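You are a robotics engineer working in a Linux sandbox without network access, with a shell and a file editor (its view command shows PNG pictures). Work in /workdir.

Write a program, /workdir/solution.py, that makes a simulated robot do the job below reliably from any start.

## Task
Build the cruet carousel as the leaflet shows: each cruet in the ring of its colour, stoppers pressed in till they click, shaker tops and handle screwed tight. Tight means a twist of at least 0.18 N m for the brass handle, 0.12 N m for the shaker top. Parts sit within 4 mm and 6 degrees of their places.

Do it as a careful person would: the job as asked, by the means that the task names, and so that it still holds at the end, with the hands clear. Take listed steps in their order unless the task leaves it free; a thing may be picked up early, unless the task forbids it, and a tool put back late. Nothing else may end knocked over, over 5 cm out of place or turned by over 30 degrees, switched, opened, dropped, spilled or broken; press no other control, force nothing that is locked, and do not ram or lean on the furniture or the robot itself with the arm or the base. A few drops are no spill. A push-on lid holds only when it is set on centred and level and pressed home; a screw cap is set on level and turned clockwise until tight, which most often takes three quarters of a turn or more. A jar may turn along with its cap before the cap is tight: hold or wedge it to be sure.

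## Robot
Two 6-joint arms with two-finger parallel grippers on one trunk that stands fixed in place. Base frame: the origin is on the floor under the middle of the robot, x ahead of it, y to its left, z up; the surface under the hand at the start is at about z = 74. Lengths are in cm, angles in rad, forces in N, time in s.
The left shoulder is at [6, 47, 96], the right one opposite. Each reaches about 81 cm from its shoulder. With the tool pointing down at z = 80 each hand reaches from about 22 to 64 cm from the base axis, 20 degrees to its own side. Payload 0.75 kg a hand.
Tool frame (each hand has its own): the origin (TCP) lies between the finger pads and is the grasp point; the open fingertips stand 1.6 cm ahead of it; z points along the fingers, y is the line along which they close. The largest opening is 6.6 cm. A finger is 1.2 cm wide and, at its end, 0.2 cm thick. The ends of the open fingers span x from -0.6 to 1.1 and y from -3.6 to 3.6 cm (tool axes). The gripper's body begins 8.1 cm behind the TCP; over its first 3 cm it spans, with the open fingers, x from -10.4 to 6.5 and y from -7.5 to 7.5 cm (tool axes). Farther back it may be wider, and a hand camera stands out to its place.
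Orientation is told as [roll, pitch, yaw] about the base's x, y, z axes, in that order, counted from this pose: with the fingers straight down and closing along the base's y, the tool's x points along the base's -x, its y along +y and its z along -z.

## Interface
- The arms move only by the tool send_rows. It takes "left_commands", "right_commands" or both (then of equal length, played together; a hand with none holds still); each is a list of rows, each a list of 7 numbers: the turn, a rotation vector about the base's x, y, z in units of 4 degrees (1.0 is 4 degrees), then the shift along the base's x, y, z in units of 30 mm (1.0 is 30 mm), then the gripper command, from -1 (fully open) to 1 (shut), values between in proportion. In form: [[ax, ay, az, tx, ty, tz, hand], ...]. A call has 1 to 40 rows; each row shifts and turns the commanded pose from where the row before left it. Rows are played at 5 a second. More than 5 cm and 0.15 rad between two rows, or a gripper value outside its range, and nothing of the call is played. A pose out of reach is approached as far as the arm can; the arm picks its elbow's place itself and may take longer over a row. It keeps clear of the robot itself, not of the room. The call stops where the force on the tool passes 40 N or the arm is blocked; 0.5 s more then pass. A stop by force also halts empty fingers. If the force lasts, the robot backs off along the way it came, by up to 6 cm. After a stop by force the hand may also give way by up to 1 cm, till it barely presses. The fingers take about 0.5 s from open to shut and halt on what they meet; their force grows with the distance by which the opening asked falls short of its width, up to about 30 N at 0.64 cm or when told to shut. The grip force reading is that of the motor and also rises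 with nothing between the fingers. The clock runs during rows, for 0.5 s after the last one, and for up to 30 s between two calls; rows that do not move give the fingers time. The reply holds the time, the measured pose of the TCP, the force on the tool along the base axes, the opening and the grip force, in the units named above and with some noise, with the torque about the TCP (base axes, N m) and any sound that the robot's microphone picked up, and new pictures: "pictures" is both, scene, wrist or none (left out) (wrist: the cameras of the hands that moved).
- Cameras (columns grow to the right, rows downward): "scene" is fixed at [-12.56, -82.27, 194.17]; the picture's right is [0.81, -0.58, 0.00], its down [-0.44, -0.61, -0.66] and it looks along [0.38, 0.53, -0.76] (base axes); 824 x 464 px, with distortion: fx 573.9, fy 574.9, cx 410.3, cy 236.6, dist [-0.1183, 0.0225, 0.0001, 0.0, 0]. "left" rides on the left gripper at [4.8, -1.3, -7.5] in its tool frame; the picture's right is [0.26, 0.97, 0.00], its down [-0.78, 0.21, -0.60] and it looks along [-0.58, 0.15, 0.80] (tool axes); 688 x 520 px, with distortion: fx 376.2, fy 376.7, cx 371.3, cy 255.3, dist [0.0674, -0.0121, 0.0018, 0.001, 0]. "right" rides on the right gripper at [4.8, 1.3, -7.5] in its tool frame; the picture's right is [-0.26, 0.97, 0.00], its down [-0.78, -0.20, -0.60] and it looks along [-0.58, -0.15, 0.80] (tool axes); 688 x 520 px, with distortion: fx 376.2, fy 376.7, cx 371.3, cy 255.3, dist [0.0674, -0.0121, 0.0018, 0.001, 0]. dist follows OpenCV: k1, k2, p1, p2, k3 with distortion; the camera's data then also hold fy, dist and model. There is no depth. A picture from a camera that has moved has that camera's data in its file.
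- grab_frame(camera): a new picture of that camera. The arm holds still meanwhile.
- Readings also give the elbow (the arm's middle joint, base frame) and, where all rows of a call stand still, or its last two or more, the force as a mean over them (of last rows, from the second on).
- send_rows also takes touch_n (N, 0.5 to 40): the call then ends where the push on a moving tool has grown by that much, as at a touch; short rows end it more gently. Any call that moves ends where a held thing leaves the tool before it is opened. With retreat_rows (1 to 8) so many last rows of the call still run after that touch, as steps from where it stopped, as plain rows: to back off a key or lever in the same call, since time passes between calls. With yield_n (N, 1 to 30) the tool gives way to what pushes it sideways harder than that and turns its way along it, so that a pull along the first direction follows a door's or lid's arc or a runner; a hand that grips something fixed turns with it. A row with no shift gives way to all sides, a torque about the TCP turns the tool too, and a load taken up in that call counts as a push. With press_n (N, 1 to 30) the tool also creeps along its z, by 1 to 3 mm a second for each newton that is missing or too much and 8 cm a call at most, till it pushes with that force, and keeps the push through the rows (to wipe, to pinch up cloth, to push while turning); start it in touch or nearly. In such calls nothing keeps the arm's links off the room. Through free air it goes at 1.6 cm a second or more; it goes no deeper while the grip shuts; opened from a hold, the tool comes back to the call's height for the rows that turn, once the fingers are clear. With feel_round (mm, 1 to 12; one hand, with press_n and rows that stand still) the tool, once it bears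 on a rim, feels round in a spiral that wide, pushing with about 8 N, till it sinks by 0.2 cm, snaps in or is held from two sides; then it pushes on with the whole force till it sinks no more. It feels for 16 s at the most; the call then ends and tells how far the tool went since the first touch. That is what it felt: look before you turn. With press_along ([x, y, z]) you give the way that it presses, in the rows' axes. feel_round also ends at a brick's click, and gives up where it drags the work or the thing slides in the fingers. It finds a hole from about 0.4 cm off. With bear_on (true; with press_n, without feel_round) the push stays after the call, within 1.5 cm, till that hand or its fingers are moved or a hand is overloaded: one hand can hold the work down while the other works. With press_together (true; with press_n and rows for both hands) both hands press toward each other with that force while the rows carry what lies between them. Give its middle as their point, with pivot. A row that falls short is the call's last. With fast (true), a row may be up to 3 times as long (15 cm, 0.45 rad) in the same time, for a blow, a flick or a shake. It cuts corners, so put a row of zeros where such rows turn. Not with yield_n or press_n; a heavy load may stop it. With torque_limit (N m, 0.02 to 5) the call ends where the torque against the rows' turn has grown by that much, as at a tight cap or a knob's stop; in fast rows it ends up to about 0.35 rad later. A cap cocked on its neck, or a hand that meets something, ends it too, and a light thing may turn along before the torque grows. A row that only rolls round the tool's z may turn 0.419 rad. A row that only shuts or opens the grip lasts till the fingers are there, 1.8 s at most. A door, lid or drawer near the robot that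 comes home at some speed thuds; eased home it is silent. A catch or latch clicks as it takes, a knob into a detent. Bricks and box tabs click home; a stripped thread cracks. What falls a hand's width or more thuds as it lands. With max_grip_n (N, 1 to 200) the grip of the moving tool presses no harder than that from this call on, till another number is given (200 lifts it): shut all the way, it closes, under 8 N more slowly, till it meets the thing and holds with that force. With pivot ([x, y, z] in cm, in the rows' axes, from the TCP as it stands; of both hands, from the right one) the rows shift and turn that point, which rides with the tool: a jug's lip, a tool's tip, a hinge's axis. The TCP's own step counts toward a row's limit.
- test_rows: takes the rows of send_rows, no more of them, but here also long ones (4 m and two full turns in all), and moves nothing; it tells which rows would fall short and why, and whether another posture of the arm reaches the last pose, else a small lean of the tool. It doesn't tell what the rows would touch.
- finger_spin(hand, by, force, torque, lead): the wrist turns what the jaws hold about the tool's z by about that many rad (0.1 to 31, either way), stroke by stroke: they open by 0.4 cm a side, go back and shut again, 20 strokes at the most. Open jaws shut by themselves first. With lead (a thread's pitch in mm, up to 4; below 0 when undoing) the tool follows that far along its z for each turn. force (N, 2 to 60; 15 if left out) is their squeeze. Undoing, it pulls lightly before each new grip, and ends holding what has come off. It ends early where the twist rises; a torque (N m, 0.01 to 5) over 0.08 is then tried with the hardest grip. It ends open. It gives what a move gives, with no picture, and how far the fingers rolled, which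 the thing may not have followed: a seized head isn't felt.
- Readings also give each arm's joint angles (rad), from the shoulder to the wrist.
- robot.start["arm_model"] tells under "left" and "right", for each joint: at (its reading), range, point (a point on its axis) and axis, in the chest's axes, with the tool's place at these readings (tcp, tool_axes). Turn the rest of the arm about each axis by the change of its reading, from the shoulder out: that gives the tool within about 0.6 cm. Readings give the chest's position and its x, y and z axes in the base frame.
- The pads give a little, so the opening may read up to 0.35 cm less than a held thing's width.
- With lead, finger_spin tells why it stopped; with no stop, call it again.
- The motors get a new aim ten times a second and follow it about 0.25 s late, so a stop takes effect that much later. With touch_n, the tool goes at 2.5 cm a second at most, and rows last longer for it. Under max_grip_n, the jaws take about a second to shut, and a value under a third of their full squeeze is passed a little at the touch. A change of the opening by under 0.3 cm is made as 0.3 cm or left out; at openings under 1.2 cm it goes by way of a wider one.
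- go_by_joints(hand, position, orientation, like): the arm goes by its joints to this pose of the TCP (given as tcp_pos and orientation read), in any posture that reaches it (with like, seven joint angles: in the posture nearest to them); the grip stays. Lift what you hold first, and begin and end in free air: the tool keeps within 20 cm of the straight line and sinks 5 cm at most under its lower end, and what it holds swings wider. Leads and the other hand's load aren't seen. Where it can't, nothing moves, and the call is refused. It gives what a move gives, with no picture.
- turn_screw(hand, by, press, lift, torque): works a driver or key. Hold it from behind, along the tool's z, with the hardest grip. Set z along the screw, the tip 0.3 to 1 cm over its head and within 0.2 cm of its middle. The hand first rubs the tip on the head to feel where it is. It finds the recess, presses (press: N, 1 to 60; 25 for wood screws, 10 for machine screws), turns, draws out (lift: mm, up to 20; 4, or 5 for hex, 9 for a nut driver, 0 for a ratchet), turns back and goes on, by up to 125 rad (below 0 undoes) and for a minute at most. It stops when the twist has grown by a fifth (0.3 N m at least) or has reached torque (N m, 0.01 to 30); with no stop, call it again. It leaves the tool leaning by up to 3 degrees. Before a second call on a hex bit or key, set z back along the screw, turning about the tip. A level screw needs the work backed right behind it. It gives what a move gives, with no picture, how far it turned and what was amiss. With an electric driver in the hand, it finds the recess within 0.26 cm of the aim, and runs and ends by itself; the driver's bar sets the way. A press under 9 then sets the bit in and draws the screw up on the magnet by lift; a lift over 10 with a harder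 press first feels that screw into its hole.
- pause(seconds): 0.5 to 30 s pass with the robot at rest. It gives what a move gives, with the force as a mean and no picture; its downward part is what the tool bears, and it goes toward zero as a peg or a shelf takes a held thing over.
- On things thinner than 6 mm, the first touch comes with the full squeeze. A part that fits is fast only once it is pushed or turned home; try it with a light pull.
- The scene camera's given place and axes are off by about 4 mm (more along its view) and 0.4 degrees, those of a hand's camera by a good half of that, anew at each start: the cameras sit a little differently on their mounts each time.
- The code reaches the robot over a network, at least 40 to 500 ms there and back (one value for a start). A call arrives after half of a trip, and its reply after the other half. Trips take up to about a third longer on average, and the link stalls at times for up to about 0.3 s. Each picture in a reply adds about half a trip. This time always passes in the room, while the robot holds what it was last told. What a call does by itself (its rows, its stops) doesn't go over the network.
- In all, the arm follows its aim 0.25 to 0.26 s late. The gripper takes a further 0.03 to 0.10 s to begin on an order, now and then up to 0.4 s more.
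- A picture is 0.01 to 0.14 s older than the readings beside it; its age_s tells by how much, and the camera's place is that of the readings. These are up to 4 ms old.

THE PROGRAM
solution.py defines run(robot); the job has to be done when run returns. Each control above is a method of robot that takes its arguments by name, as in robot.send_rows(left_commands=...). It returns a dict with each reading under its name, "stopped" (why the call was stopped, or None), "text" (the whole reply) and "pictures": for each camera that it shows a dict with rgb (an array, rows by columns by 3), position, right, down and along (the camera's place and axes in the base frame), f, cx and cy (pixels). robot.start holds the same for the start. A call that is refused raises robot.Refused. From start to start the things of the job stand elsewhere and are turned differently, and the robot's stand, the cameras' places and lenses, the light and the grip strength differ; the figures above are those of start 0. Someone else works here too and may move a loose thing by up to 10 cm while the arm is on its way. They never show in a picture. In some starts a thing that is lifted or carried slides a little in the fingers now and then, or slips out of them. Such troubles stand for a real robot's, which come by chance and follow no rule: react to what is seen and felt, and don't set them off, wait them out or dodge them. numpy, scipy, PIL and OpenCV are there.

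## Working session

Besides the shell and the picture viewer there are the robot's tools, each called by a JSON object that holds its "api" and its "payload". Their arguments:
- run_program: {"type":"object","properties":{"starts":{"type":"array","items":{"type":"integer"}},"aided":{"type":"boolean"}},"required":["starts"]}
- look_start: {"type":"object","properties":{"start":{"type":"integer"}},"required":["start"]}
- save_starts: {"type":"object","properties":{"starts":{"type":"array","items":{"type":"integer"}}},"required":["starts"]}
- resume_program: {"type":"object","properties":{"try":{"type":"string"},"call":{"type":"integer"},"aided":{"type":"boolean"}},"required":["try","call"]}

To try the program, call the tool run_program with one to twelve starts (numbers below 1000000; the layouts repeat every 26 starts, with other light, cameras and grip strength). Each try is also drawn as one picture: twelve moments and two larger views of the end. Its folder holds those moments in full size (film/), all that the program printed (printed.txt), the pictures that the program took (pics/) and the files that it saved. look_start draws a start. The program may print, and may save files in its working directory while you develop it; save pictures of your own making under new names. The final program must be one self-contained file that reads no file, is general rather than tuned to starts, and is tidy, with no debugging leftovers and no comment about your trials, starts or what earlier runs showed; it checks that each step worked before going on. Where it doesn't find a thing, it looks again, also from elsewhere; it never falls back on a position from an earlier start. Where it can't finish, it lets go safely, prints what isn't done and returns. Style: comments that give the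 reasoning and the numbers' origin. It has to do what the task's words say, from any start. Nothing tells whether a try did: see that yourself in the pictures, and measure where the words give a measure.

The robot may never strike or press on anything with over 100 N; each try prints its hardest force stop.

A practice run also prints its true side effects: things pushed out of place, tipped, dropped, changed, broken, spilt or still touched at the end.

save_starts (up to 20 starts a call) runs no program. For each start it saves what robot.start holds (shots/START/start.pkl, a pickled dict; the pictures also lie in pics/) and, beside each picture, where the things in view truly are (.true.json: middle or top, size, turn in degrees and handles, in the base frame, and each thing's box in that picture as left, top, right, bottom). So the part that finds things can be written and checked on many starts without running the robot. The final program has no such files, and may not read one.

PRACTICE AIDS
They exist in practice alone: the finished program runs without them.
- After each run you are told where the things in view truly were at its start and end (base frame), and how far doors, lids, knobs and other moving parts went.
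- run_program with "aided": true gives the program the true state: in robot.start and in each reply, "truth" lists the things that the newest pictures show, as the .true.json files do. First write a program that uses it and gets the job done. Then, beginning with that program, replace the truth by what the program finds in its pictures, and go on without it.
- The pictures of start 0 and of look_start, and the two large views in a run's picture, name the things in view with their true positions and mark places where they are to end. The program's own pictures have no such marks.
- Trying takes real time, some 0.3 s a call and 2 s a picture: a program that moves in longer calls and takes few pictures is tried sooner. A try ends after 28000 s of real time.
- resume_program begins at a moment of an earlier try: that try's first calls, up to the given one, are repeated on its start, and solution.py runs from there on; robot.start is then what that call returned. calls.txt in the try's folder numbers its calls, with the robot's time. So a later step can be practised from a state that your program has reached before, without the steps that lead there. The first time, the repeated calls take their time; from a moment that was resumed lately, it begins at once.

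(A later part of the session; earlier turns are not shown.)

```bash
cd /workdir; ls . src; wc -l src/*; cat dev/dev.sh dev/build.sh dev/ed.py; cat src/l_hands.py
```

```text
.:
__pycache__
dev
pics
runs
shots
solution.py
src
start0
v

src:
a_kin.py
b_view.py
c_calib.py
d_shape.py
e_parts.py
f_find.py
g_arm.py
h_plan.py
i_work.py
j_scout.py
k_carousel.py
l_hands.py
m_turn.py
z_run.py
   157 src/a_kin.py
   151 src/b_view.py
    95 src/c_calib.py
   328 src/d_shape.py
    60 src/e_parts.py
   265 src/f_find.py
   313 src/g_arm.py
   128 src/h_plan.py
   178 src/i_work.py
   182 src/j_scout.py
   210 src/k_carousel.py
   237 src/l_hands.py
   280 src/m_turn.py
   226 src/z_run.py
  2810 total
#!/bin/bash
# dev.sh "{'minutes':60, 'stop':'mount a lid', START:'mode'}": builds solution.py with the development wrapper
cd /workdir; cat src/[a-z]_*.py > dev/lib.py; cat dev/lib.py dev/wrap.py > solution.py; echo "${1:-dict()}" > dev/cfg; python -m py_compile solution.py
#!/bin/bash
cd /workdir; cat src/[a-y]_*.py > dev/lib.py; cat dev/lib.py ${1:-src/z_run.py} > solution.py
def sub(f,a,b,cnt=1):
    f='/workdir/src/'+f if '/' not in f else f
    s=open(f).read(); assert s.count(a)>=1,(f,a); assert cnt!=1 or s.count(a)==1,(f,a,s.count(a)); open(f,'w').write(s.replace(a,b))
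def cut(f,a,b,new):
    f='/workdir/src/'+f if '/' not in f else f
    s=open(f).read(); assert s.count(a)==1,(f,a,s.count(a)); i=s.index(a); j=s.index(b,i) if b else len(s); open(f,'w').write(s[:i]+new+s[j:])


def slides(tool, part, reach, swing):
    """The twists by which a part can have slid between the pads: along them, and about the line between them."""
    spins = np.outer(np.arange(-round(swing / 0.08), round(swing / 0.08) + 1) * 0.08, tool.R[:, 1])
    shifts = shift_grid(tool.R[:, 0], tool.R[:, 2], reach, max(0.07, reach / 10))
    return np.concatenate([shifts + np.r_[np.cross(spin, part.pose.p - tool.p), spin] for spin in spins])


def swung(pose, centre, angle):
    """A pose turned about the upright line through centre."""
    R = turn(UP * angle)
    return Pose(centre - R @ centre, R) @ pose


class Hands:
    """Taking parts, and putting them down or into their seats."""

    def __init__(self, robot):
        self.bench = Bench(Link(robot))
        self.scout, self.carousel = Scout(self.bench), Carousel(self.bench)

    def over(self, arm, goal):
        """A pose for the empty hand well above another."""
        top = self.bench.clear_above(arm, goal)
        return arm.within_reach(top.shifted(UP * max(0.0, OVER_TRAYS - top.p[2])))

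    def sight(self, thing, views):
        """Finds a loose part close to where it was."""
        things = self.bench.things
        if thing.kind != "ball":
            scan([thing], shift_grid(X_AXIS, Y_AXIS, 0.6, 0.08), views, things)
        if len(thing.pieces) > 1:
            find_spin(thing, views)
        # The hand may shade a ball's glint; if it has gone, the fingers will tell.
        if fit([([thing], (0.25, 0.25, 0, 0, 0, 0.08))], views, things)[thing] < SEEN and thing.kind != "ball":
            self.scout.miss(thing)
            raise Trouble("the %s is not where it was" % thing.kind)

    def see_carousel(self, views):
        if not self.carousel.see(views):
            raise Trouble("the carousel is not where it was")

    def close_on(self, arm, kind, goal, force):
        """Lowers the open hand onto a part and grips it.

        It comes down in stages that each make up for the last one's miss: some parts offer only 7 mm to grip.
        """
        for pose in (arm.within_reach(self.bench.clear_above(arm, goal)), goal.shifted(UP * 0.5)):
            # The joints' friction can pass for a touch, but not three times over.
            blocked = (arm.lower(pose, pace=1.5, touch_n=20) or arm.pose().p[2] > pose.p[2] + 1.0 for _ in range(3))
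            if arm.pose().p[2] > pose.p[2] and all(blocked):
                raise Trouble("the hand met something on its way down to the %s" % kind)
        for _ in range(2):
            if arm.pose().p[2] > goal.p[2] + 0.15:
                arm.lower(goal, pace=0.3)
        arm.shut(force)
        if abs(arm.width - GRIPS[kind][0] + 0.15) > 0.4:  # the pads give by up to 3.5 mm
            raise Trouble("the fingers missed the %s" % kind)

    def pick(self, thing, plan):
        arm, bench, goal = plan.arm, self.bench, plan.take @ plan.grip
        # The camera looks ahead of the fingers, so a hand that leans outward has the part below its picture.
        blind = self.over(arm, goal).local(thing.middle())[0] > 2.5
        if blind:
            self.sight(thing, bench.view_of(thing.middle(), 23.0))
        bench.make_way(arm, thing.middle())
        arm.ask_opening(plan.opening)
        bench.travel(arm, self.over(arm, goal))
        if not blind:
            self.sight(thing, [arm.look()])
        frame = min(frames_of(thing), key=lambda f: np.linalg.norm(f.R - plan.take.R))
        if plan.opening < open_for(thing.kind):
            arm.line_up(arm.within_reach(bench.clear_above(arm, frame @ plan.grip)), 0.12)
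        force = 20 if thing.kind == "ball" else 30  # a ball can squirt out
        try:
            self.close_on(arm, thing.kind, frame @ plan.grip, force)
        except Trouble:
            self.scout.miss(thing)
            raise
        arm.held, arm.hold = thing, arm.pose().inverse() @ thing.pose
        arm.hold.p[1] -= arm.hold.apply(UP * GRIPS[thing.kind][2])[1]  # the fingers have centred it
        bench.rise(arm)

    def let_go(self, arm):
        """Opens the fingers to where they have most room, lest one of them drags the part along, and lifts the hand."""
        arm.relax()
        pose = arm.pose()
        if arm.held:
            arm.held.pose, arm.held = arm.held_pose(), None
        if arm.grip == 1.0:
            posts = self.bench.posts()
            posts = posts[posts[:, 3] > pose.apply(UP * TIP_Z)[2] + 0.3]
            widths = np.minimum(arm.opening + RELEASE * np.array([1.0, 1.4, 1.9, 2.4]), FULL_OPENING)
            arm.set_opening(max(widths, key=lambda width: gap(pose.apply(finger_points(width)), posts)))
        self.bench.rise(arm)

    def look(self, arm, host=None):
        """Measures how the part lies in the hand and, in the same pictures, where its host is.

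        Tells whether the part shows in the hand about as it was taken.
        """
        views, things, part = self.bench.views(arm), self.bench.things, arm.held
        loose = [([part], (0.1, 0.1, 0.1, 0.03, 0.03, 0.03))]
        if host:
            self.see_carousel(views)
            loose.append((self.carousel.parts(), (0.05, 0.05, 0.03, 0.003, 0.003, 0.01)))
            if host.kind in CRUETS:  # it has 1.3 mm of play in its ring
                scan([host], shift_grid(X_AXIS, Y_AXIS, 0.22, 0.05), views, things)
                loose.append(([host], (0.08, 0.08, 0.03, 0.005, 0.005, 0)))
        tool, trials = views[0].tool, []
        # If it shows poorly, it may have slid in the fingers; but a wide search also finds more by chance.
        for reach, swing, chance in ((0.4, 0.0, 0.0), (1.2, 0.5, 0.04)):
            part.pose = tool @ arm.hold
            if part.kind != "ball":
                scan([part], slides(tool, part, reach, swing), views, things)
            share = fit(loose, views, things, (4, 3, 2, 2), True)[part]
            trials.append((share - chance, tool.inverse() @ part.pose))
            if share > LIKELY:
                break
        share, hold = max(trials, key=lambda trial: trial[0])
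        if share > SEEN:
            arm.hold = hold
        return share > SEEN or part.kind == "ball"

    def passes(self, arm, seat, R, catch, aside):
        """Pushes the part 5 mm past a height at which it could catch; tells whether it went."""
        arm.push(arm.holding_at(seat.place(catch - 0.5) + aside, R), pace=0.5)
        x, y, z = arm.held_pose().p - seat.place()
        return z < catch - 0.17 and math.hypot(x, y) < 0.5

    def insert(self, arm, seat, R):
        """Brings the held part into its seat, with the hand's axes near R."""
        bench, entry = self.bench, seat.catches[0]
        near = arm.holding_at(seat.place(entry + 2.5), R)
        bench.watch(arm, seat.place(entry), [near.shifted(-UP * 2.0), near.shifted(UP * 4.0)])
        top = arm.within_reach(bench.clear_above(arm, near))
        bench.travel(arm, top)
        if top.p[2] > near.p[2] + 0.6:  # the way down passes close by other parts
            self.look(arm, seat.host)
        for attempt in range(7):
            arm.approach(arm.holding_at(seat.place(entry + 1.0), R), pace=1.5)
            if not self.look(arm, seat.host):
                raise Trouble("the %s does not lie in the hand as it should" % arm.held.kind)
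            # After two failures the pictures may be off by a millimetre: try all round.
            aside = heading(2.4 * attempt) * (0.12 if attempt > 1 else 0.0)
            arm.line_up(arm.holding_at(seat.place(entry + 0.35) + aside, R), seat.tolerance)
            if all(self.passes(arm, seat, R, catch, aside) for catch in seat.catches):
                arm.push(arm.holding_at(seat.place(seat.lowest) + aside, R), pace=0.6)
                # One that stays 4 mm above its rest is cocked; if it does so thrice, it is the height that errs.
                if arm.held_pose().p[2] < seat.place(seat.lowest + 0.65)[2] or attempt > 1:
                    return
        raise Trouble("the %s does not go in" % arm.held.kind)

    def mount(self, thing, seat, plan):
        """Takes a part to its seat, and makes sure that it stays there."""
        arm = plan.arm
        self.pick(thing, plan)
        self.bench.link.clicked = False
        self.insert(arm, seat, (plan.put @ plan.grip).R)
        self.let_go(arm)
        if not self.carousel.takes(self.bench.views(arm), thing, seat):
            self.scout.miss(thing)
            raise Trouble("the %s does not show in its seat" % thing.kind)

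    def free_spots(self, thing, arms):
        """The roomiest places on the trays for a part, preferably near it and in easy reach of one of the arms."""
        bench = self.bench
        grid = np.array([(x, y, 0.0) for x in np.arange(-14, 15.0) for y in np.arange(-13, 14.0)])
        spots = np.concatenate([tray.pose.apply(grid) for tray in bench.trays])
        spots[:, 2] = TRAY
        posts = bench.posts(thing)
        posts = posts[posts[:, 3] > TRAY + 0.2]
        room = (np.linalg.norm(spots[:, None, :2] - posts[:, :2], axis=2) - posts[:, 2]).min(axis=1) - thing.size
        far = np.min([arm.distance(spots) for arm in arms], axis=0)
        merit = np.minimum(room, 4.0) - 0.04 * thing.away(spots) - 0.1 * np.abs(far - 46.0) - 100.0 * (room < 0.3)
        best = []
        while len(best) < 3 and (not best or merit.max() > -50.0):
            best.append(spots[merit.argmax()])
            merit[np.linalg.norm(spots - best[-1], axis=1) < 4.0] = -math.inf
        return best

    def put_down(self, arm, frame, R):
        """Sets the held part down in a frame, with the hand's axes near R."""
        bench, thing, axis = self.bench, arm.held, frame.R[:, 2]
        bench.make_way(arm, frame.p)
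        bench.observer = None
        bench.travel(arm, arm.within_reach(bench.clear_above(arm, arm.holding_at(frame.p, R, axis), 2.0)))
        known = self.look(arm)
        arm.approach(arm.holding_at(frame.p + UP * 0.6, R, axis), pace=1.2)
        arm.push(arm.holding_at(frame.p - UP * 0.2, R, axis), pace=0.3)
        self.let_go(arm)
        thing.pose = Pose([*thing.pose.p[:2], frame.p[2]], frame.R)
        if not known:  # a search will tell which way up it is
            self.scout.miss(thing)

    def put_back(self, arm):
        """Returns the held part to a tray, the way up that it is."""
        thing = arm.held
        self.bench.rise(arm)
        thing.pose = arm.held_pose()
        rest = min(rests(thing.kind), key=lambda r: abs(r.tilt() - thing.pose.tilt()))
        frames = [resting(thing.kind, rest, spot, k * math.pi / 12)
                  for spot in self.free_spots(thing, [arm]) for k in range(24)]
        x, y, _ = thing.pose.R[:, 2]
        grip = Pose(thing.pose.p, turn(UP * math.atan2(y, x)) @ rest.R).inverse() @ arm.pose()
        _, frame = best_stance(arm, frames, grip, [arm.opening + RELEASE], self.bench.posts(), None, 3.0)
        if frame is None:
            raise Trouble("there is no place for the %s" % thing.kind)
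        self.put_down(arm, frame, (frame @ grip).R)

    def set_up(self, thing, make_room=True):
        """Moves a part one step nearer to standing upright in a roomy place.

        One that is upside down, or lies where the hand can't raise it, is first laid down crosswise to
        the arm: there the wrist can lean either way. If it is hemmed in, a neighbour is moved instead.
        """
        bench, spots, now = self.bench, self.free_spots(thing, self.bench.arms), thing.pose
        stood = [frame for spot in spots for frame in frames_at(spot)]
        plan = Plan() if thing.inverted() else bench.plan(thing, stood, 3.0)
        for spot, yaw in itertools.product(spots, (1.8, -1.8, 1.2, -1.2, 2.4, -2.4)):
            if plan.sound() or thing.upright():
                break
            bearing = min(bench.arms, key=lambda arm: arm.distance(spot)).bearing(spot)
            laid = thing.pose = resting(thing.kind, rests(thing.kind)[1], spot, bearing + yaw)
            raisable, thing.pose = bench.plan(thing, stood, 3.0).sound(), now
            if raisable:
                plan = max(plan, bench.plan(thing, frames_at(laid.p, laid.R[:, 2]), 3.0), key=lambda p: p.merit)
        if not plan.bearable():
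            others = [t for t in bench.things if t.upright() and t is not thing and t not in self.carousel.parts()]
            others = [t for t in others if t.away(thing.middle()) < t.radius + 10.0]  # the hand's body is that wide
            if not (others and make_room):
                self.scout.miss(thing)  # it may have been mistaken, so it is searched for anew
                raise Trouble("there is no clear grip for the %s" % thing.kind)
            return self.set_up(max(others, key=lambda t: t.height - t.away(thing.middle())), False)
        self.pick(thing, plan)
        self.put_down(plan.arm, plan.put, (plan.put @ plan.grip).R)
```

```bash
cd /workdir; cat src/m_turn.py
```

```text
STEP = 0.07  # rad between the poses of a turning hand; two of them fit into a row


class Stroke:
    """One grip's worth of turning: the hand's pose at its start, and the angle about centre that it can go."""

    def __init__(self, merit=-math.inf, arm=None, thing=None, start=None, centre=None, angle=0.0):
        self.merit, self.arm, self.thing = merit, arm, thing
        self.start, self.centre, self.angle = start, centre, angle

    def poses(self):
        angles = np.linspace(0, self.angle, round(abs(self.angle) / STEP) + 1)
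        return [swung(self.start, self.centre, angle) for angle in angles]


# A thread runs free, grows stiff over its last 30 degrees or so, and then stops dead.
#   pitch: cm a turn.
#   free: the angle (rad) that surely runs free, a little less than the thread's length gives.
#   twist: what the task asks for (N m).
#   push: N, downward. It keeps a shaker from spinning along in its ring while the thread runs free.
#   higher: the pads creep down under that push, so they start this much higher (cm).
#   stride: the steps between two readings of the twist, until it grows stiff.
Thread = collections.namedtuple("Thread", "pitch free twist push higher stride")
THREADS = {"handle": Thread(0.14, 26.0, 0.18, 2.0, 0.0, 6),
           "top": Thread(0.35, 8.4, 0.12, 7.0, 0.45, 3)}


class Wrench:
    """Turns a gripped part clockwise and feels when it is tight."""

    FRICTION = 0.035  # what the wrist reads while a thread runs free (N m); a reading scatters by as much
    PROOF = 0.3  # it is tight once a run of readings lies this much, in all, above the twist asked for

    def __init__(self, thread, seat):
        self.thread, self.seat = thread, seat
        self.free, self.surplus = thread.free, 0.0

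    def runs_free(self):
        return self.seat.turned < self.free

    def felt(self, arm):
        """The twist about the upright, from the last joint alone: the others' friction is far larger."""
        axis = arm.read_pose().R[:, 2]
        return float(np.dot(arm.reading("ft_torque"), axis) / axis[2]) - self.FRICTION

    def descent(self, steps):
        return self.thread.pitch * STEP * steps / (2 * math.pi)

    def note(self, steps):
        self.seat.turned += STEP * steps
        self.seat.proud = max(0.0, self.seat.proud - self.descent(steps))

    def turn(self, arm, poses):
        """One stroke through these poses. Tightening gets a stroke of its own, for the sake of a fresh grip."""
        height = arm.pose().p[2]
        poses = [Pose([*pose.p[:2], height - self.descent(k)], pose.R) for k, pose in enumerate(poses)]
        if self.runs_free():
            self.run_down(arm, poses)
        else:
            self.tighten(arm, poses)

    def run_down(self, arm, poses):
        steps = min(len(poses) - 1, math.ceil((self.free - self.seat.turned) / STEP))
        if arm.bear(poses[steps % 2:steps + 1:2], -UP * self.thread.push, torque_limit=0.4):
            steps = int(np.argmin([np.linalg.norm(pose.R - arm.pose().R) for pose in poses]))
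            self.free = 0.0  # the rest has to go by feel
        self.note(steps)

    def tighten(self, arm, poses):
        """Turns on by feel, till the part is tight, the poses are used up or the grip has given way."""
        done, steps = 0, 1
        # Fingers that lose their hold on the knurl's flats close a little.
        while steps and self.seat.loose and arm.opening > arm.width - 0.15:
            if arm.bear(poses[done + steps:done:-2][::-1], -UP * self.thread.push):
                return
            self.note(steps)
            twist = self.felt(arm)
            if done:  # the first step only takes up the play
                self.surplus = max(0.0, self.surplus + twist - self.thread.twist)
            self.seat.loose = self.surplus < self.PROOF
            done += steps
            steps = min(1 if twist > 0.06 or self.surplus else self.thread.stride, len(poses) - 1 - done)


class Turner(Hands):
    """Work on parts that are mounted: dragging, turning, screwing and pressing."""

    def hover_over(self, arm, thing, poses, opening):
        """Takes a hand to above the first of its poses at a mounted part; returns how far a new look shifts that."""
        before = thing.pose.p
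        self.bench.watch(arm, thing.middle(), poses[::8] + poses[-1:])
        arm.ask_opening(opening)
        self.bench.travel(arm, self.over(arm, poses[0]))
        views = self.bench.views(arm)
        # A hand that holds a shaker hides much of the carousel, and may have drawn the shaker aside.
        if not self.bench.holder:
            self.see_carousel(views)
        seat = self.carousel.seats.get(thing)
        if seat and seat.loose:
            if not (self.carousel.measure(views, thing, seat) and (self.bench.holder or seat.holds(thing))):
                self.carousel.arrange()  # the hand may hide it; if it has gone, the fingers will tell
            thing.pose.p[2] = seat.place(seat.proud)[2]  # the turns made tell this better than the pictures
        return thing.pose.p - before

    def drag(self, place):
        """Slides the bare foot over the table by its spindle."""
        foot = self.carousel.foot
        plan = self.bench.plan(foot, frames_at(place), 6.0)
        if not plan.sound():
            raise Trouble("the foot is out of reach")
        arm, start, end = plan.arm, plan.take @ plan.grip, plan.put @ plan.grip
        shift = self.hover_over(arm, foot, [start, end], plan.opening)
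        self.close_on(arm, "foot", start.shifted(shift), 30)
        hold = arm.pose().inverse() @ foot.pose
        way = [arm.chain.true_pose(q) for q in arm.way(arm.joints(), arm.must_reach(end), 0.7)]
        arm.bear(way, 7.0 * unit(end.p - start.p))  # the foot's friction, by how far the soft arm trails without this
        foot.pose.p = (arm.pose() @ hold).p
        self.carousel.arrange()
        self.let_go(arm)

    def spin_stroke(self, angle):
        """The best grip, on the rotor's hub or on a cruet, for spinning the rotor by as much of angle as can be."""
        bench, centre, best = self.bench, self.carousel.foot.pose.p, Stroke()
        angles = np.linspace(0, angle, round(abs(angle) / 0.1) + 1)
        for thing in [part for part in self.carousel.seats if part is self.carousel.rotor or part.kind in CRUETS]:
            posts, own = bench.posts(thing), thing.posts()
            for lean, arm in itertools.product((0.0, 0.15, 0.3, 0.45, 0.6), bench.arms):
                grip = grip_pose(thing.kind, lean)
                for start in [frame @ grip for frame in frames_at(thing.pose.p)]:
                    poses = list(itertools.takewhile(lambda pose: arm.reach_left(pose.shifted(UP * 4.0)) > 0.3,
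                                                     (swung(start, centre, a) for a in angles)))
                    merit = abs(angles[len(poses) - 1]) - 1.5 * lean if poses else -math.inf
                    if merit > best.merit + 0.01 and arm.turns_through(poses):
                        clear = hand_gap(start, [open_for(thing.kind)], posts, own)
                        merit += min(0.0, 3.0 * (clear - 0.7))
                        if merit > best.merit and clear > 0.4:
                            best = Stroke(merit, arm, thing, start, centre, angles[len(poses) - 1])
        return best

    def spin(self, angle, slack):
        """Spins the rotor by an angle, give or take slack."""
        goal = self.carousel.spin() + angle
        for _ in range(5):
            angle = wrap(goal - self.carousel.spin())
            stroke = self.spin_stroke(angle) if abs(angle) > slack else Stroke()
            if abs(stroke.angle) < 0.2:
                return
            shift = self.hover_over(stroke.arm, stroke.thing, stroke.poses(), open_for(stroke.thing.kind))
            # A little higher than for lifting: fingertips that bear on the cage would brake it.
            stroke.start, stroke.centre = stroke.start.shifted(shift + UP * 0.1), self.carousel.foot.pose.p
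            self.close_on(stroke.arm, stroke.thing.kind, stroke.start, 30)
            # The hand strays by up to a centimetre on the way round; a push keeps a cruet down in its ring.
            stroke.arm.bear(stroke.poses(), -UP * (6.0 if stroke.thing.kind in CRUETS else 0.0))
            self.carousel.arrange(stroke.angle)
            self.let_go(stroke.arm)
            self.see_carousel(self.bench.views(stroke.arm))

    def screw_stroke(self, thing):
        """The longest clockwise stroke with the least lean."""
        bench, best = self.bench, Stroke()
        posts, own, opening = bench.posts(thing), thing.posts(), GRIPS[thing.kind][0] + RELEASE
        arms = [arm for arm in bench.arms if arm is not bench.holder]
        for lean, arm in itertools.product((0.0, 0.1, 0.2, 0.3, 0.45, 0.6), arms):
            # It is gripped on the wrist's own axis, which then does nearly all the turning.
            grip = grip_pose(thing.kind, lean, 0.05).shifted(UP * THREADS[thing.kind].higher)
            yaws = arm.bearing(thing.pose.p) - np.arange(-26, 27) * 0.1
            poses = [Pose(thing.pose.p, turn(UP * yaw)) @ grip for yaw in yaws]
            # Over a long turn the wrist drifts by a centimetre, and the elbow must not come straight.
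            free = [arm.reach_left(pose.shifted(UP * 2.0)) > 0.9 and arm.joints_for(pose) is not None
                    and hand_gap(pose, [opening], posts, own) > 0.4 for pose in poses]
            for ok, run in itertools.groupby(zip(free, poses), lambda pair: pair[0]):
                run = [pose for _, pose in run]
                angle = 0.1 * (len(run) - 1)
                merit = min(angle, 3.0) + 0.02 * angle - 3.0 * lean + 0.02 * min(arm.reach_left(run[0]), 5.0)
                if ok and angle > 0.45 and merit > best.merit:
                    best = Stroke(merit, arm, thing, run[0], thing.pose.p, -angle)
        return best

    def side_hold(self, top):
        """The best way for a level hand to hold the shaker under a top that the other reaches: (merit, arm, pose)."""
        bench, shaker, best = self.bench, self.carousel.seats[top].host, (-math.inf, None, None)
        # The fingers lie midway between the ring and the top, their tips 1.1 cm past the shaker's axis.
        R = attitude(0.0, LEVEL)
        grip = Pose(UP * 2.7 - R @ [PAD_X, 0.0, TIP_Z - 1.1], R)
        posts, opening = bench.posts(shaker, top), open_for(shaker.kind, 1.0)
        for arm, frame in itertools.product(bench.arms, frames_at(shaker.pose.p)):
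            pose = frame @ grip
            q = arm.joints_for(pose, -1.0)
            if q is not None:
                clear = min(hand_gap(pose.shifted(UP * up), [opening], posts) for up in (0.0, 3.0))
                # Along a radius, the rotor gives way to whichever finger touches first.
                inward = pose.R[:, 2] @ unit((self.carousel.foot.pose.p - shaker.pose.p) * [1, 1, 0])
                # Beyond 56 cm the other hand has to lean, which shortens its strokes.
                far = max(0.0, bench.other(arm).distance(shaker.pose.p) - 56.0)
                merit = inward + 5.0 * min(clear - 0.4, 0.0) - 0.1 * abs(q[3]) - 0.15 * far
                best = max(best, (merit, arm, pose), key=lambda b: b[0])
        return best

    def present(self, top):
        """Spins the rotor to where one hand can best turn a top, and the other hold its shaker."""
        def merit(angle):
            with self.carousel.spun(angle):
                return self.side_hold(top)[0] - 0.25 * (angle != 0) - 0.02 * abs(angle)

        self.spin(max(np.arange(-12, 12) * math.pi / 12, key=merit), 0.22)

    def hold_shaker(self, top):
        """A shaker would spin in its ring before its top is tight, so one hand holds it from the side."""
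        bench, seat = self.bench, self.carousel.seats[top]
        self.present(top)
        merit, arm, pose = self.side_hold(top)
        if merit < -1.0:
            raise Trouble("there is no room to hold the %s shaker" % seat.host.kind)
        bench.park(bench.other(arm))
        arm.ask_opening(open_for(seat.host.kind, 1.0))
        bench.park(arm, -1.0)
        bench.observer = None
        bench.travel(arm, self.over(arm, pose))
        self.close_on(arm, seat.host.kind, pose, 200)
        arm.relax()
        bench.holder = arm

    def withdraw(self, arm):
        """Takes the level hand away. The other, which works over it, has to leave first."""
        self.bench.park(self.bench.other(arm))
        self.bench.holder = None
        self.let_go(arm)
        self.bench.park(arm)

    def screw(self, thing):
        """Turns a part down its thread, stroke by stroke, till it is tight."""
        bench, seat = self.bench, self.carousel.seats[thing]
        wrench = Wrench(THREADS[thing.kind], seat)
        limit, strokes = seat.turned + 2.5 * wrench.free, 0
        if thing.kind == "top" and wrench.runs_free():
            self.present(thing)
        while seat.loose:
            strokes += 1
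            if seat.turned > limit or strokes > 25:
                raise Trouble("the %s does not get tight" % thing.kind)
            if thing.kind == "top" and not (wrench.runs_free() or bench.holder):
                self.hold_shaker(thing)
            stroke = self.screw_stroke(thing)
            if stroke.arm is None:
                raise Trouble("there is no room to turn the %s" % thing.kind)
            poses = stroke.poses()
            shift = self.hover_over(stroke.arm, thing, poses, GRIPS[thing.kind][0] + RELEASE)
            poses = [pose.shifted(shift) for pose in poses]
            self.close_on(stroke.arm, thing.kind, poses[0], 200)
            wrench.turn(stroke.arm, poses)
            self.let_go(stroke.arm)
        seat.proud = 0.0
        if bench.holder:
            self.withdraw(bench.holder)

    def press(self, thing):
        """Presses a stopper in with the tips of the shut fingers, harder and harder till it clicks."""
        bench, link, best = self.bench, self.bench.link, (-math.inf, None, None)
        for lean, arm in itertools.product((0.0, 0.15, 0.3, 0.45, 0.6), bench.arms):
            R = attitude(0.0, lean)  # a leaning tip bears on its corner
            grip = Pose(UP * thing.height - R @ [PAD_X + min(3.0 * lean, 0.6), 0.0, TIP_Z], R)
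            merit, frame = best_stance(arm, frames_at(thing.pose.p), grip, [0.0], bench.posts(thing), None, 3.0)
            if merit - lean > best[0]:
                best = (merit - lean, arm, frame @ grip)
        _, arm, goal = best
        if arm and not link.clicked:  # it may have clicked as it was set in
            goal = goal.shifted(self.hover_over(arm, thing, [goal], 4.0))
            arm.shut(30)
            arm.line_up(goal.shifted(UP * 0.4), 0.15)
            for force in (10.0, 15.0, 20.0, 25.0):
                if link.clicked or arm.bear([goal], -UP * force):
                    break
            arm.relax()
            bench.rise(arm)
        if not link.clicked:
            raise Trouble("the stopper has not clicked")
        seat = self.carousel.seats[thing]
        link.clicked, seat.loose, seat.proud = False, False, 0.0
```

```bash
cd /workdir; cat src/z_run.py
```

```text
# The leaflet's order, after the foot; within a group any order will do.
ORDER = (("cage",), ("ball",), ("platter",), ("collar",), ("handle",), CRUETS, ("lid",), ("stopper",), ("top",))
PATIENCE = 10  # tries without progress, after which the job is given up
# A picture that shows nothing usable can also upset the numerics; that is met like any other trouble.
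SETBACKS = (Trouble, ArithmeticError, LookupError, ValueError, cv2.error)


class Job(Turner):
    """The leaflet's steps. What is done next follows from what is seen to be done, so trouble only sets it back."""

    def __init__(self, robot):
        super().__init__(robot)
        self.foot_placed = False
        self.checked = True

    def unmounted(self, kind):
        return [thing for thing in self.bench.things if thing.kind == kind and thing not in self.carousel.seats]

    def missing(self, kinds):
        """A kind for each part of these kinds that is neither mounted nor known to lie somewhere."""
        return [kind for kind in kinds for _ in range(self.carousel.lacks(kind) - len(self.unmounted(kind)))]

    def due(self):
        """The kinds of the parts that may be mounted next."""
        groups = ([kind for kind in kinds if self.carousel.lacks(kind)] for kinds in ORDER)
        return next(filter(None, groups), [])

    def find_parts(self):
        self.scout.take_stock()
        self.carousel.foot, = self.unmounted("foot")
        self.scout.find(self.missing(COUNTS))

    def place_foot(self):
        """Draws the foot to where both arms can work on it, clear of the trays and of what lies about."""
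        bench, foot = self.bench, self.carousel.foot
        # The table ends 3.6 cm before the trays, and the arms' plate needs some distance.
        front = max(33.0, min(tray.border(1.0)[0][:, 0].min() for tray in bench.trays) + 5.5)
        places = np.array([(x, y, TABLE) for x in np.arange(front, 64.0, 0.5) for y in np.arange(-20.0, 20.0, 0.5)])
        ways = foot.pose.p + np.linspace(0.3, 1.0, 4)[:, None, None] * (places - foot.pose.p)
        rooms = [tray.outside(ways) - 0.3 for tray in bench.trays]
        rooms += [thing.away(ways) - thing.radius - 1.0 for thing in bench.things if thing is not foot]
        room = np.min(rooms, axis=(0, 1)) - foot.radius

        def cost(points):
            left, right = (arm.distance(points) for arm in bench.arms)
            # The right arm has most to do; and whichever is nearer should reach the handle without a lean.
            return np.maximum(left, right + 1.0) + 0.3 * np.maximum(np.minimum(left, right), 54.0)

        costs = cost(places) + 0.1 * foot.away(places) + 5.0 * np.maximum(1.5 - room, 0.0)
        if costs.min() < cost(foot.pose.p) - 2.0:
            self.drag(places[costs.argmin()])
            self.checked = False
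        self.foot_placed = True

    def best_plan(self, thing, seat):
        return self.bench.plan(thing, frames_at(seat.place(max(seat.lowest, 0.0))), seat.catches[0] + 2.5)

    def fit_one(self):
        """Mounts whichever of the parts that are due is easiest just now, or sets one up for that."""
        carousel, kinds = self.carousel, self.due()
        if self.missing(kinds):  # what else is missing may lie in the way
            self.scout.find(self.missing(COUNTS))
        centre = carousel.foot.pose.p
        things = sorted((thing for kind in kinds for thing in self.unmounted(kind)), key=lambda t: -t.away(centre))
        if not things:
            raise Trouble("a %s can't be found" % kinds[0])
        things = [thing for thing in things if thing.away(centre) < 10.0] or things  # it may block a seat
        nearest = {thing.kind: thing for thing in things if thing.upright()}
        if not nearest:
            return self.set_up(things[-1])
        options = [(self.best_plan(thing, seat), thing, seat)
                   for kind, thing in nearest.items() for seat in carousel.open_seats(kind)]
        plan, thing, seat = max(options, key=lambda option: option[0].merit)
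        if carousel.foot.away(seat.place()) > 1.0:
            # Spin the rotor first where that makes the work a good deal easier.
            arm = plan.arm or min(self.bench.arms, key=lambda a: a.distance(thing.middle()))
            angle = carousel.spin_to_face(seat.place(), arm)
            with carousel.spun(angle):
                gain = self.best_plan(thing, seat).merit - max(plan.merit, -10.0)
            if gain > 0.35:
                self.spin(angle, 0.5)
                plan = self.best_plan(thing, seat)
        if not plan.sound():
            return self.set_up(thing)
        self.mount(thing, seat, plan)
        self.checked = self.due() != ["platter"]  # a last look at the balls before it covers them

    def fasten(self):
        thing = next(thing for thing, seat in self.carousel.seats.items() if seat.loose)
        if thing.kind == "stopper":
            self.press(thing)
        else:
            self.screw(thing)
            self.checked = False

    def shows(self, views):
        """Whether the views show the carousel. A platter that has gone missing may have slid down the spindle."""
        for seat in self.carousel.open_seats("platter") if "platter" in self.missing(self.due()) else ():
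            platter = Thing("platter", Pose(seat.place()))
            if self.carousel.takes(views, platter, seat):
                self.bench.things.append(platter)
        return self.carousel.see(views)

    def overview(self):
        """Pictures of the carousel from three sides. If it has been moved, it is searched for."""
        carousel, scout = self.carousel, self.scout
        views = scout.views_around(carousel.foot.pose.p, [(0, 0)] * 3, 30.0)
        if self.shows(views):
            return views
        disc, before = carousel.rotor or carousel.foot, carousel.foot.pose
        for chart in scout.searches(before.p):
            free = scout.free(chart, 5.0, *carousel.parts())
            for trial in candidates(chart, disc.kind, Pose(UP * disc.pose.p[2]), free, 1):
                carousel.foot.pose = Pose(trial.pose.p, before.R)
                carousel.arrange()
                views = scout.views_around(trial.pose.p, [(0, 0)] * 3, 30.0)
                if self.shows(views):
                    self.foot_placed = bool(carousel.seats)
                    return views
        carousel.foot.pose = before
        carousel.arrange()
        raise Trouble("the carousel can't be found")

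    def review(self):
        """Looks the carousel over, and brings the notes on what is mounted up to date."""
        carousel, views = self.carousel, self.overview()
        if carousel.rotor and carousel.rotor.kind == "platter" and not carousel.rings:
            carousel.read_rings(views)
        self.look_in_seats(views)  # first of all, as what lies there hides a part of its host
        hosts = [seat.host for seat in carousel.seats.values()]
        for thing, seat in list(carousel.seats.items()):
            if seat.turned and not seat.loose:  # a third of a centimetre is more than the pictures err by
                seat.loose = carousel.measure(views, thing, seat) and thing.pose.p[2] > seat.place()[2] + 0.33
            trapped = (thing is carousel.rotor or thing in hosts or seat.turned > math.pi
                       or (thing.kind == "collar" and not carousel.lacks("handle"))
                       or (thing.kind == "stopper" and not seat.loose))
            if not (trapped or (carousel.measure(views, thing, seat) and seat.holds(thing))):
                del carousel.seats[thing]
                self.scout.miss(thing)
        self.look_in_seats(views)

    def look_in_seats(self, views):
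        """A part that has gone missing may lie in its seat, or askew on it."""
        carousel = self.carousel
        for kind in set(self.missing(self.due())):
            for seat in carousel.open_seats(kind):
                thing = Thing(kind, Pose(seat.place()))
                if not self.missing([kind]):
                    break
                if carousel.measure(views, thing, seat) and self.scout.looks_right(thing, views):
                    self.bench.things.append(thing)
                    if seat.holds(thing):
                        carousel.add(thing, seat)
        carousel.arrange()

    def free_hand(self, arm):
        """Sets down what a hand holds, or notes what it has lost, and lifts it clear."""
        if arm.held and arm.has_lost():
            arm.held.pose = arm.held_pose()
            self.scout.miss(arm.held)
            arm.held = None
        if arm.held:
            self.put_back(arm)
        elif arm.bend < 0:
            self.withdraw(arm)
        else:
            self.let_go(arm)

    def upper_first(self):
        """The arms in the order in which they can leave the work."""
        return sorted(self.bench.arms, key=lambda arm: -arm.bend)

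    def steps_left(self):
        """What is still to be done, in order, as (words, action)."""
        carousel = self.carousel
        steps = [("find the parts", self.find_parts)] * (carousel.foot is None)
        steps += [("place the foot", self.place_foot)] * (not self.foot_placed)
        steps += [("fasten the " + thing.kind, self.fasten) for thing, seat in carousel.seats.items() if seat.loose]
        for kind in itertools.chain(*ORDER):
            steps += [("mount a " + kind, self.fit_one)] * carousel.lacks(kind)
        return steps

    def advance(self):
        """After trouble, or work that may have shifted something, it looks the carousel over; else it does a step."""
        if self.checked:
            return self.steps_left()[0][1]()
        for arm in self.upper_first():
            self.free_hand(arm)
        if self.carousel.foot:
            self.review()
        self.checked = True

    def work(self):
        fewest, idle = math.inf, 0
        while (self.steps_left() or not self.checked) and idle < 2 * PATIENCE:
            try:
                self.advance()
            except SETBACKS as trouble:
                print("Looking again, since %s." % trouble)
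                self.checked = False
            left = len(self.steps_left())
            fewest, idle = min(fewest, left), 0 if left < fewest else idle + 1

    def clear_hand(self, arm):
        """Leaves a hand empty and away from the work, whatever has happened."""
        try:
            self.free_hand(arm)
        except SETBACKS:  # then its load is lowered right here, till it rests on something
            pose = arm.pose()
            arm.push(pose.shifted(UP * (TRAY + TIP_Z - pose.p[2])), touch_n=12)
            self.let_go(arm)
        self.bench.park(arm)


def run(robot):
    job = Job(robot)
    job.work()
    for arm in job.upper_first():
        try:
            job.clear_hand(arm)
        except SETBACKS as trouble:
            print("The %s hand stays where it is, since %s." % (arm.side, trouble))
    left = [words for words, _ in job.steps_left()] + ["check the result"] * (not job.checked)
    print("Not done: %s." % "; ".join(left) if left else "The carousel is built.")
```

```bash
cd /workdir; cat src/k_carousel.py
```

```text
# Per kind (cm): the height of its seat over its host's underside, the heights over the seat at which
# it can catch on the way down, how high it stays when merely set on, and how well it has to be lined up.
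FITS = {
    "cage": (1.55, (7.6, 5.3), 0.0, 0.14),
    "ball": (0.0, (1.0,), 0.0, 0.2),
    "platter": (3.55, (5.6, 3.3), 0.0, 0.14),
    "collar": (6.88, (2.27,), 0.0, 0.09),
    "handle": (7.68, (1.47,), 0.74, 0.09),
    **dict.fromkeys(CRUETS, (1.03, (0.77,), 0.0, 0.14)),
    "lid": (4.12, (0.68,), 0.0, 0.09),
    "stopper": (6.72, (0.9,), 0.1, 0.09),
    "top": (4.66, (1.34,), 0.51, 0.09),
}
SEEN = 0.25  # the share of its edges that a part shows at least in a single close view
HOSTS = {"lid": ("chilli",), "stopper": ("soy", "vinegar"), "top": ("salt", "pepper")}


class Seat:
    """The place of one part on its host."""

    def __init__(self, kind, host, offset):
        height, self.catches, self.proud, self.tolerance = FITS[kind]
        self.host, self.offset = host, offset + UP * height
        # It is pushed a little onto its rest; a ball is dropped, as the fingers reach below its middle.
        self.lowest = 0.4 if kind == "ball" else self.proud - 0.25
        # From above, heights err by up to 4 mm; a cruet that has caught on its ring stands 8 mm high.
        self.highest = self.proud + (0.5 if kind in CRUETS else 0.3)
        self.loose = self.proud > 0  # it has yet to be screwed down or pressed in
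        self.turned = 0.0

    def place(self, above=0.0):
        return self.host.pose.apply(self.offset) + UP * above

    def holds(self, thing):
        """Whether a thing sits in it: by the task's 4 mm and 6 degrees, but for a thread not yet screwed down."""
        x, y, z = thing.pose.p - self.place()
        return math.hypot(x, y) < 0.4 and -0.3 < z < self.highest and thing.pose.tilt() < 0.1


class Carousel:
    """The foot and the parts on it. They are taken to spin as one with the rotor: the cage, later the platter."""

    def __init__(self, bench):
        self.bench, self.foot = bench, None
        self.seats = {}
        self.covered = {}  # the same for the parts that the platter hides
        self.rotor = None
        self.rings = None  # the cruet that belongs in each of the platter's rings

    def parts(self):
        return [self.foot, *self.seats]

    def lacks(self, kind):
        """How many parts of a kind are still to be mounted."""
        return COUNTS[kind] - sum(part.kind == kind for part in (*self.covered, *self.seats))

    def open_seats(self, kind):
        if kind == "ball":
            spots = [(self.rotor, offset) for _, offset in self.rotor.pieces[1:]]
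        elif kind in CRUETS:
            spots = [(self.rotor, self.rotor.pieces[1 + self.rings.index(kind)][1])]
        else:
            spots = [(part, np.zeros(3)) for part in self.parts() if part.kind in HOSTS.get(kind, ("foot",))]
        taken = [seat.place() for part, seat in self.seats.items() if part.kind == kind]
        seats = [Seat(kind, *spot) for spot in spots]
        return [seat for seat in seats if all(np.linalg.norm(seat.place() - place) > 1.0 for place in taken)]

    def add(self, thing, seat):
        if thing.kind in DECKS:
            self.covered, self.seats, self.rotor = self.seats, {}, thing
            self.bench.things = [other for other in self.bench.things if other not in self.covered]
            self.foot.pose = Pose(self.foot.pose.p, thing.pose.R)
        self.seats[thing] = seat
        self.arrange()

    def remove(self, thing):
        del self.seats[thing]
        if thing is self.rotor:
            self.covered, self.seats, self.rotor = {}, self.covered, next(iter(self.covered), None)
            self.bench.things += self.seats

    def takes(self, views, thing, seat):
        """Counts a part as mounted if the views show the carousel with the part in its seat."""
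        before = self.foot.pose
        self.add(thing, seat)
        if not (self.see(views) and self.measure(views, thing, seat) and seat.holds(thing)):
            self.remove(thing)
            self.foot.pose = before
        self.arrange()
        return thing in self.seats

    def spin(self):
        return math.atan2(self.foot.pose.R[1, 0], self.foot.pose.R[0, 0])

    def arrange(self, spin=0.0):
        """Stands the foot level on the table, spun on by an angle, and puts each part at its seat."""
        x, y, _ = self.foot.pose.p
        R = turn(UP * (self.spin() + spin))
        self.foot.pose = Pose([x, y, TABLE], R)
        for thing, seat in self.seats.items():
            thing.pose = Pose(seat.place(seat.proud), R)

    @contextlib.contextmanager
    def spun(self, angle):
        """Imagines it spun on by an angle."""
        self.arrange(angle)
        yield
        self.arrange(-angle)

    def find_spin(self, views, reach):
        """Spins it by up to reach to where it matches best; in sectors, as outlines change with the spin."""
        trials, fine = [], np.outer(np.arange(-13, 14) * 0.008, [0, 0, 0, 0, 0, 1])
        for sector in np.arange(-round(reach / 0.2), round(reach / 0.2) + 1) * 0.2:
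            with self.spun(sector):
                twist, score = best_twist(self.parts(), fine, views, self.bench.things)
            trials.append((score - 0.03 * abs(sector), sector + twist[5]))
        self.arrange(max(trials)[1])

    def see(self, views):
        """Finds its place, close to where it was, and its spin; tells whether it shows there."""
        before = self.foot.pose
        for reach in (0.0, 2.5):
            if self.match(views, reach) > SEEN:
                return True
            self.foot.pose = before
            self.arrange()
            for view in views:
                view.update()
        return False

    def match(self, views, reach):
        """Fits it to the views, after a search within reach; returns the share of its edges that show."""
        self.arrange()
        parts, things = self.parts(), self.bench.things
        if reach:  # by the discs' rims alone, which look the same at any spin
            rims = [Thing(part.kind, part.pose, rims_only=True) for part in parts if part.kind in DECKS]
            shift = best_twist(rims, shift_grid(X_AXIS, Y_AXIS, reach, 0.1), views, things)[0]
            self.foot.pose = self.foot.pose.moved(shift)
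        if self.rotor:
            self.find_spin(views, math.pi / (len(self.rotor.pieces) - 1))
        # Play in the wrist puts each view off by up to 6 mm of its own.
        self.arrange()
        shifts = [best_twist(parts, shift_grid(X_AXIS, Y_AXIS, 0.72, 0.08), [view], things)[0][:3] for view in views]
        for view, shift in zip(views, shifts):
            view.shift(shifts[0] - shift)
        self.foot.pose = self.foot.pose.shifted(shifts[0])
        self.find_spin(views, 0.0)
        if self.rings:
            self.count_rings(views)
        shares = fit([(parts, (0.2, 0.2, 0.05, 0.01, 0.01, 0.02))], views, things, (4, 3, 2), True)
        return shares[self.rotor or self.foot]

    def measure(self, views, thing, seat):
        """Finds a part that should be at its seat, by itself; tells whether it shows there."""
        things = self.bench.things
        thing.pose = Pose(seat.place(seat.proud), turn(UP * math.atan2(thing.pose.R[1, 0], thing.pose.R[0, 0])))
        if thing.kind == "ball":
            return fit([([thing], (0.1, 0.1, 0, 0, 0, 0))], views, things, (5, 3, 2, 2), True)[thing] > SEEN
        if thing.kind in DECKS:
            find_spin(thing, views)
        start, rises = thing.pose, np.arange(-0.1, seat.catches[-1] + 0.3, 0.04) - seat.proud
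        scan([thing], np.outer(rises, [0, 0, 1, 0, 0, 0]), views, things)
        share = fit([([thing], (0.15, 0.15, 0.15, 0.03, 0.03, 0.03))], views, things, (5, 3, 2, 2), True)[thing]
        if share < SURE and thing.kind not in DECKS:  # it may sit askew; but a wide search finds more by chance
            found, thing.pose = thing.pose, start
            askew = self.find_askew(views, thing, rises[::3]) - 0.13
            share, thing.pose = max((share, found), (askew, thing.pose), key=lambda trial: trial[0])
        # The rims of an empty seat can pass for those of its part, so they must not show themselves.
        return share > max(SEEN, showing_through(thing, seat.host, views, things) + 0.12)

    def find_askew(self, views, thing, rises):
        """Searches for a part up to 1 cm and 25 degrees off where it is thought to be; returns the share that shows."""
        things, level, trials = self.bench.things, thing.pose, []
        shifts = np.concatenate([shift_grid(X_AXIS, Y_AXIS, 1.0, 0.1) + np.r_[UP * rise, 0, 0, 0] for rise in rises])
        for tip in [np.zeros(3)] + [0.09 * math.sqrt(k) * heading(2.4 * k) for k in range(1, 20)]:
            thing.pose = level.moved(np.r_[-np.cross(tip, UP * thing.height / 2), tip])
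            scan([thing], shifts, views, things)
            share = fit([([thing], (0.1, 0.1, 0.1, 0.06, 0.06, 0))], views, things, (5, 3, 2, 2))[thing]
            trials.append((share, thing.pose))
            if share > SURE + 0.1:
                break
        share, thing.pose = max(trials, key=lambda trial: trial[0])
        return share

    def ring_gaps(self, views, kinds):
        """For each ring, how unlike each of these cruets its colour is; zeros for one that does not show."""
        colours = [self.rotor.colours(views, self.bench.things, piece) for piece in range(1, 6)]
        return np.array([[colour_gap(own, kind) if len(own) > 8 else 0.0 for kind in kinds] for own in colours])

    def read_rings(self, views):
        """Gives each ring the cruet of its colour."""
        gaps = self.ring_gaps(views, CRUETS)
        rings, cruets = linear_sum_assignment(gaps)
        if not (gaps.any(axis=1) & (gaps[rings, cruets] < 0.8)).all():
            raise Trouble("the rings' colours are unclear")
        self.rings = [CRUETS[k] for k in cruets]

    def count_rings(self, views):
        """Edges tell the spin only up to a fifth of a turn; the rings' colours tell the rest."""
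        gaps = self.ring_gaps(views, self.rings)
        costs = [np.trace(np.roll(gaps, -fifths, axis=0)) for fifths in range(5)]
        if min(costs) < costs[0] - 0.8:
            self.arrange(np.argmin(costs) * 2 * math.pi / 5)

    def spin_to_face(self, point, arm):
        """The spin that brings a point on the rotor nearest to an arm."""
        x, y, _ = point - self.foot.pose.p
        return wrap(arm.bearing(self.foot.pose.p) + math.pi - math.atan2(y, x))
```

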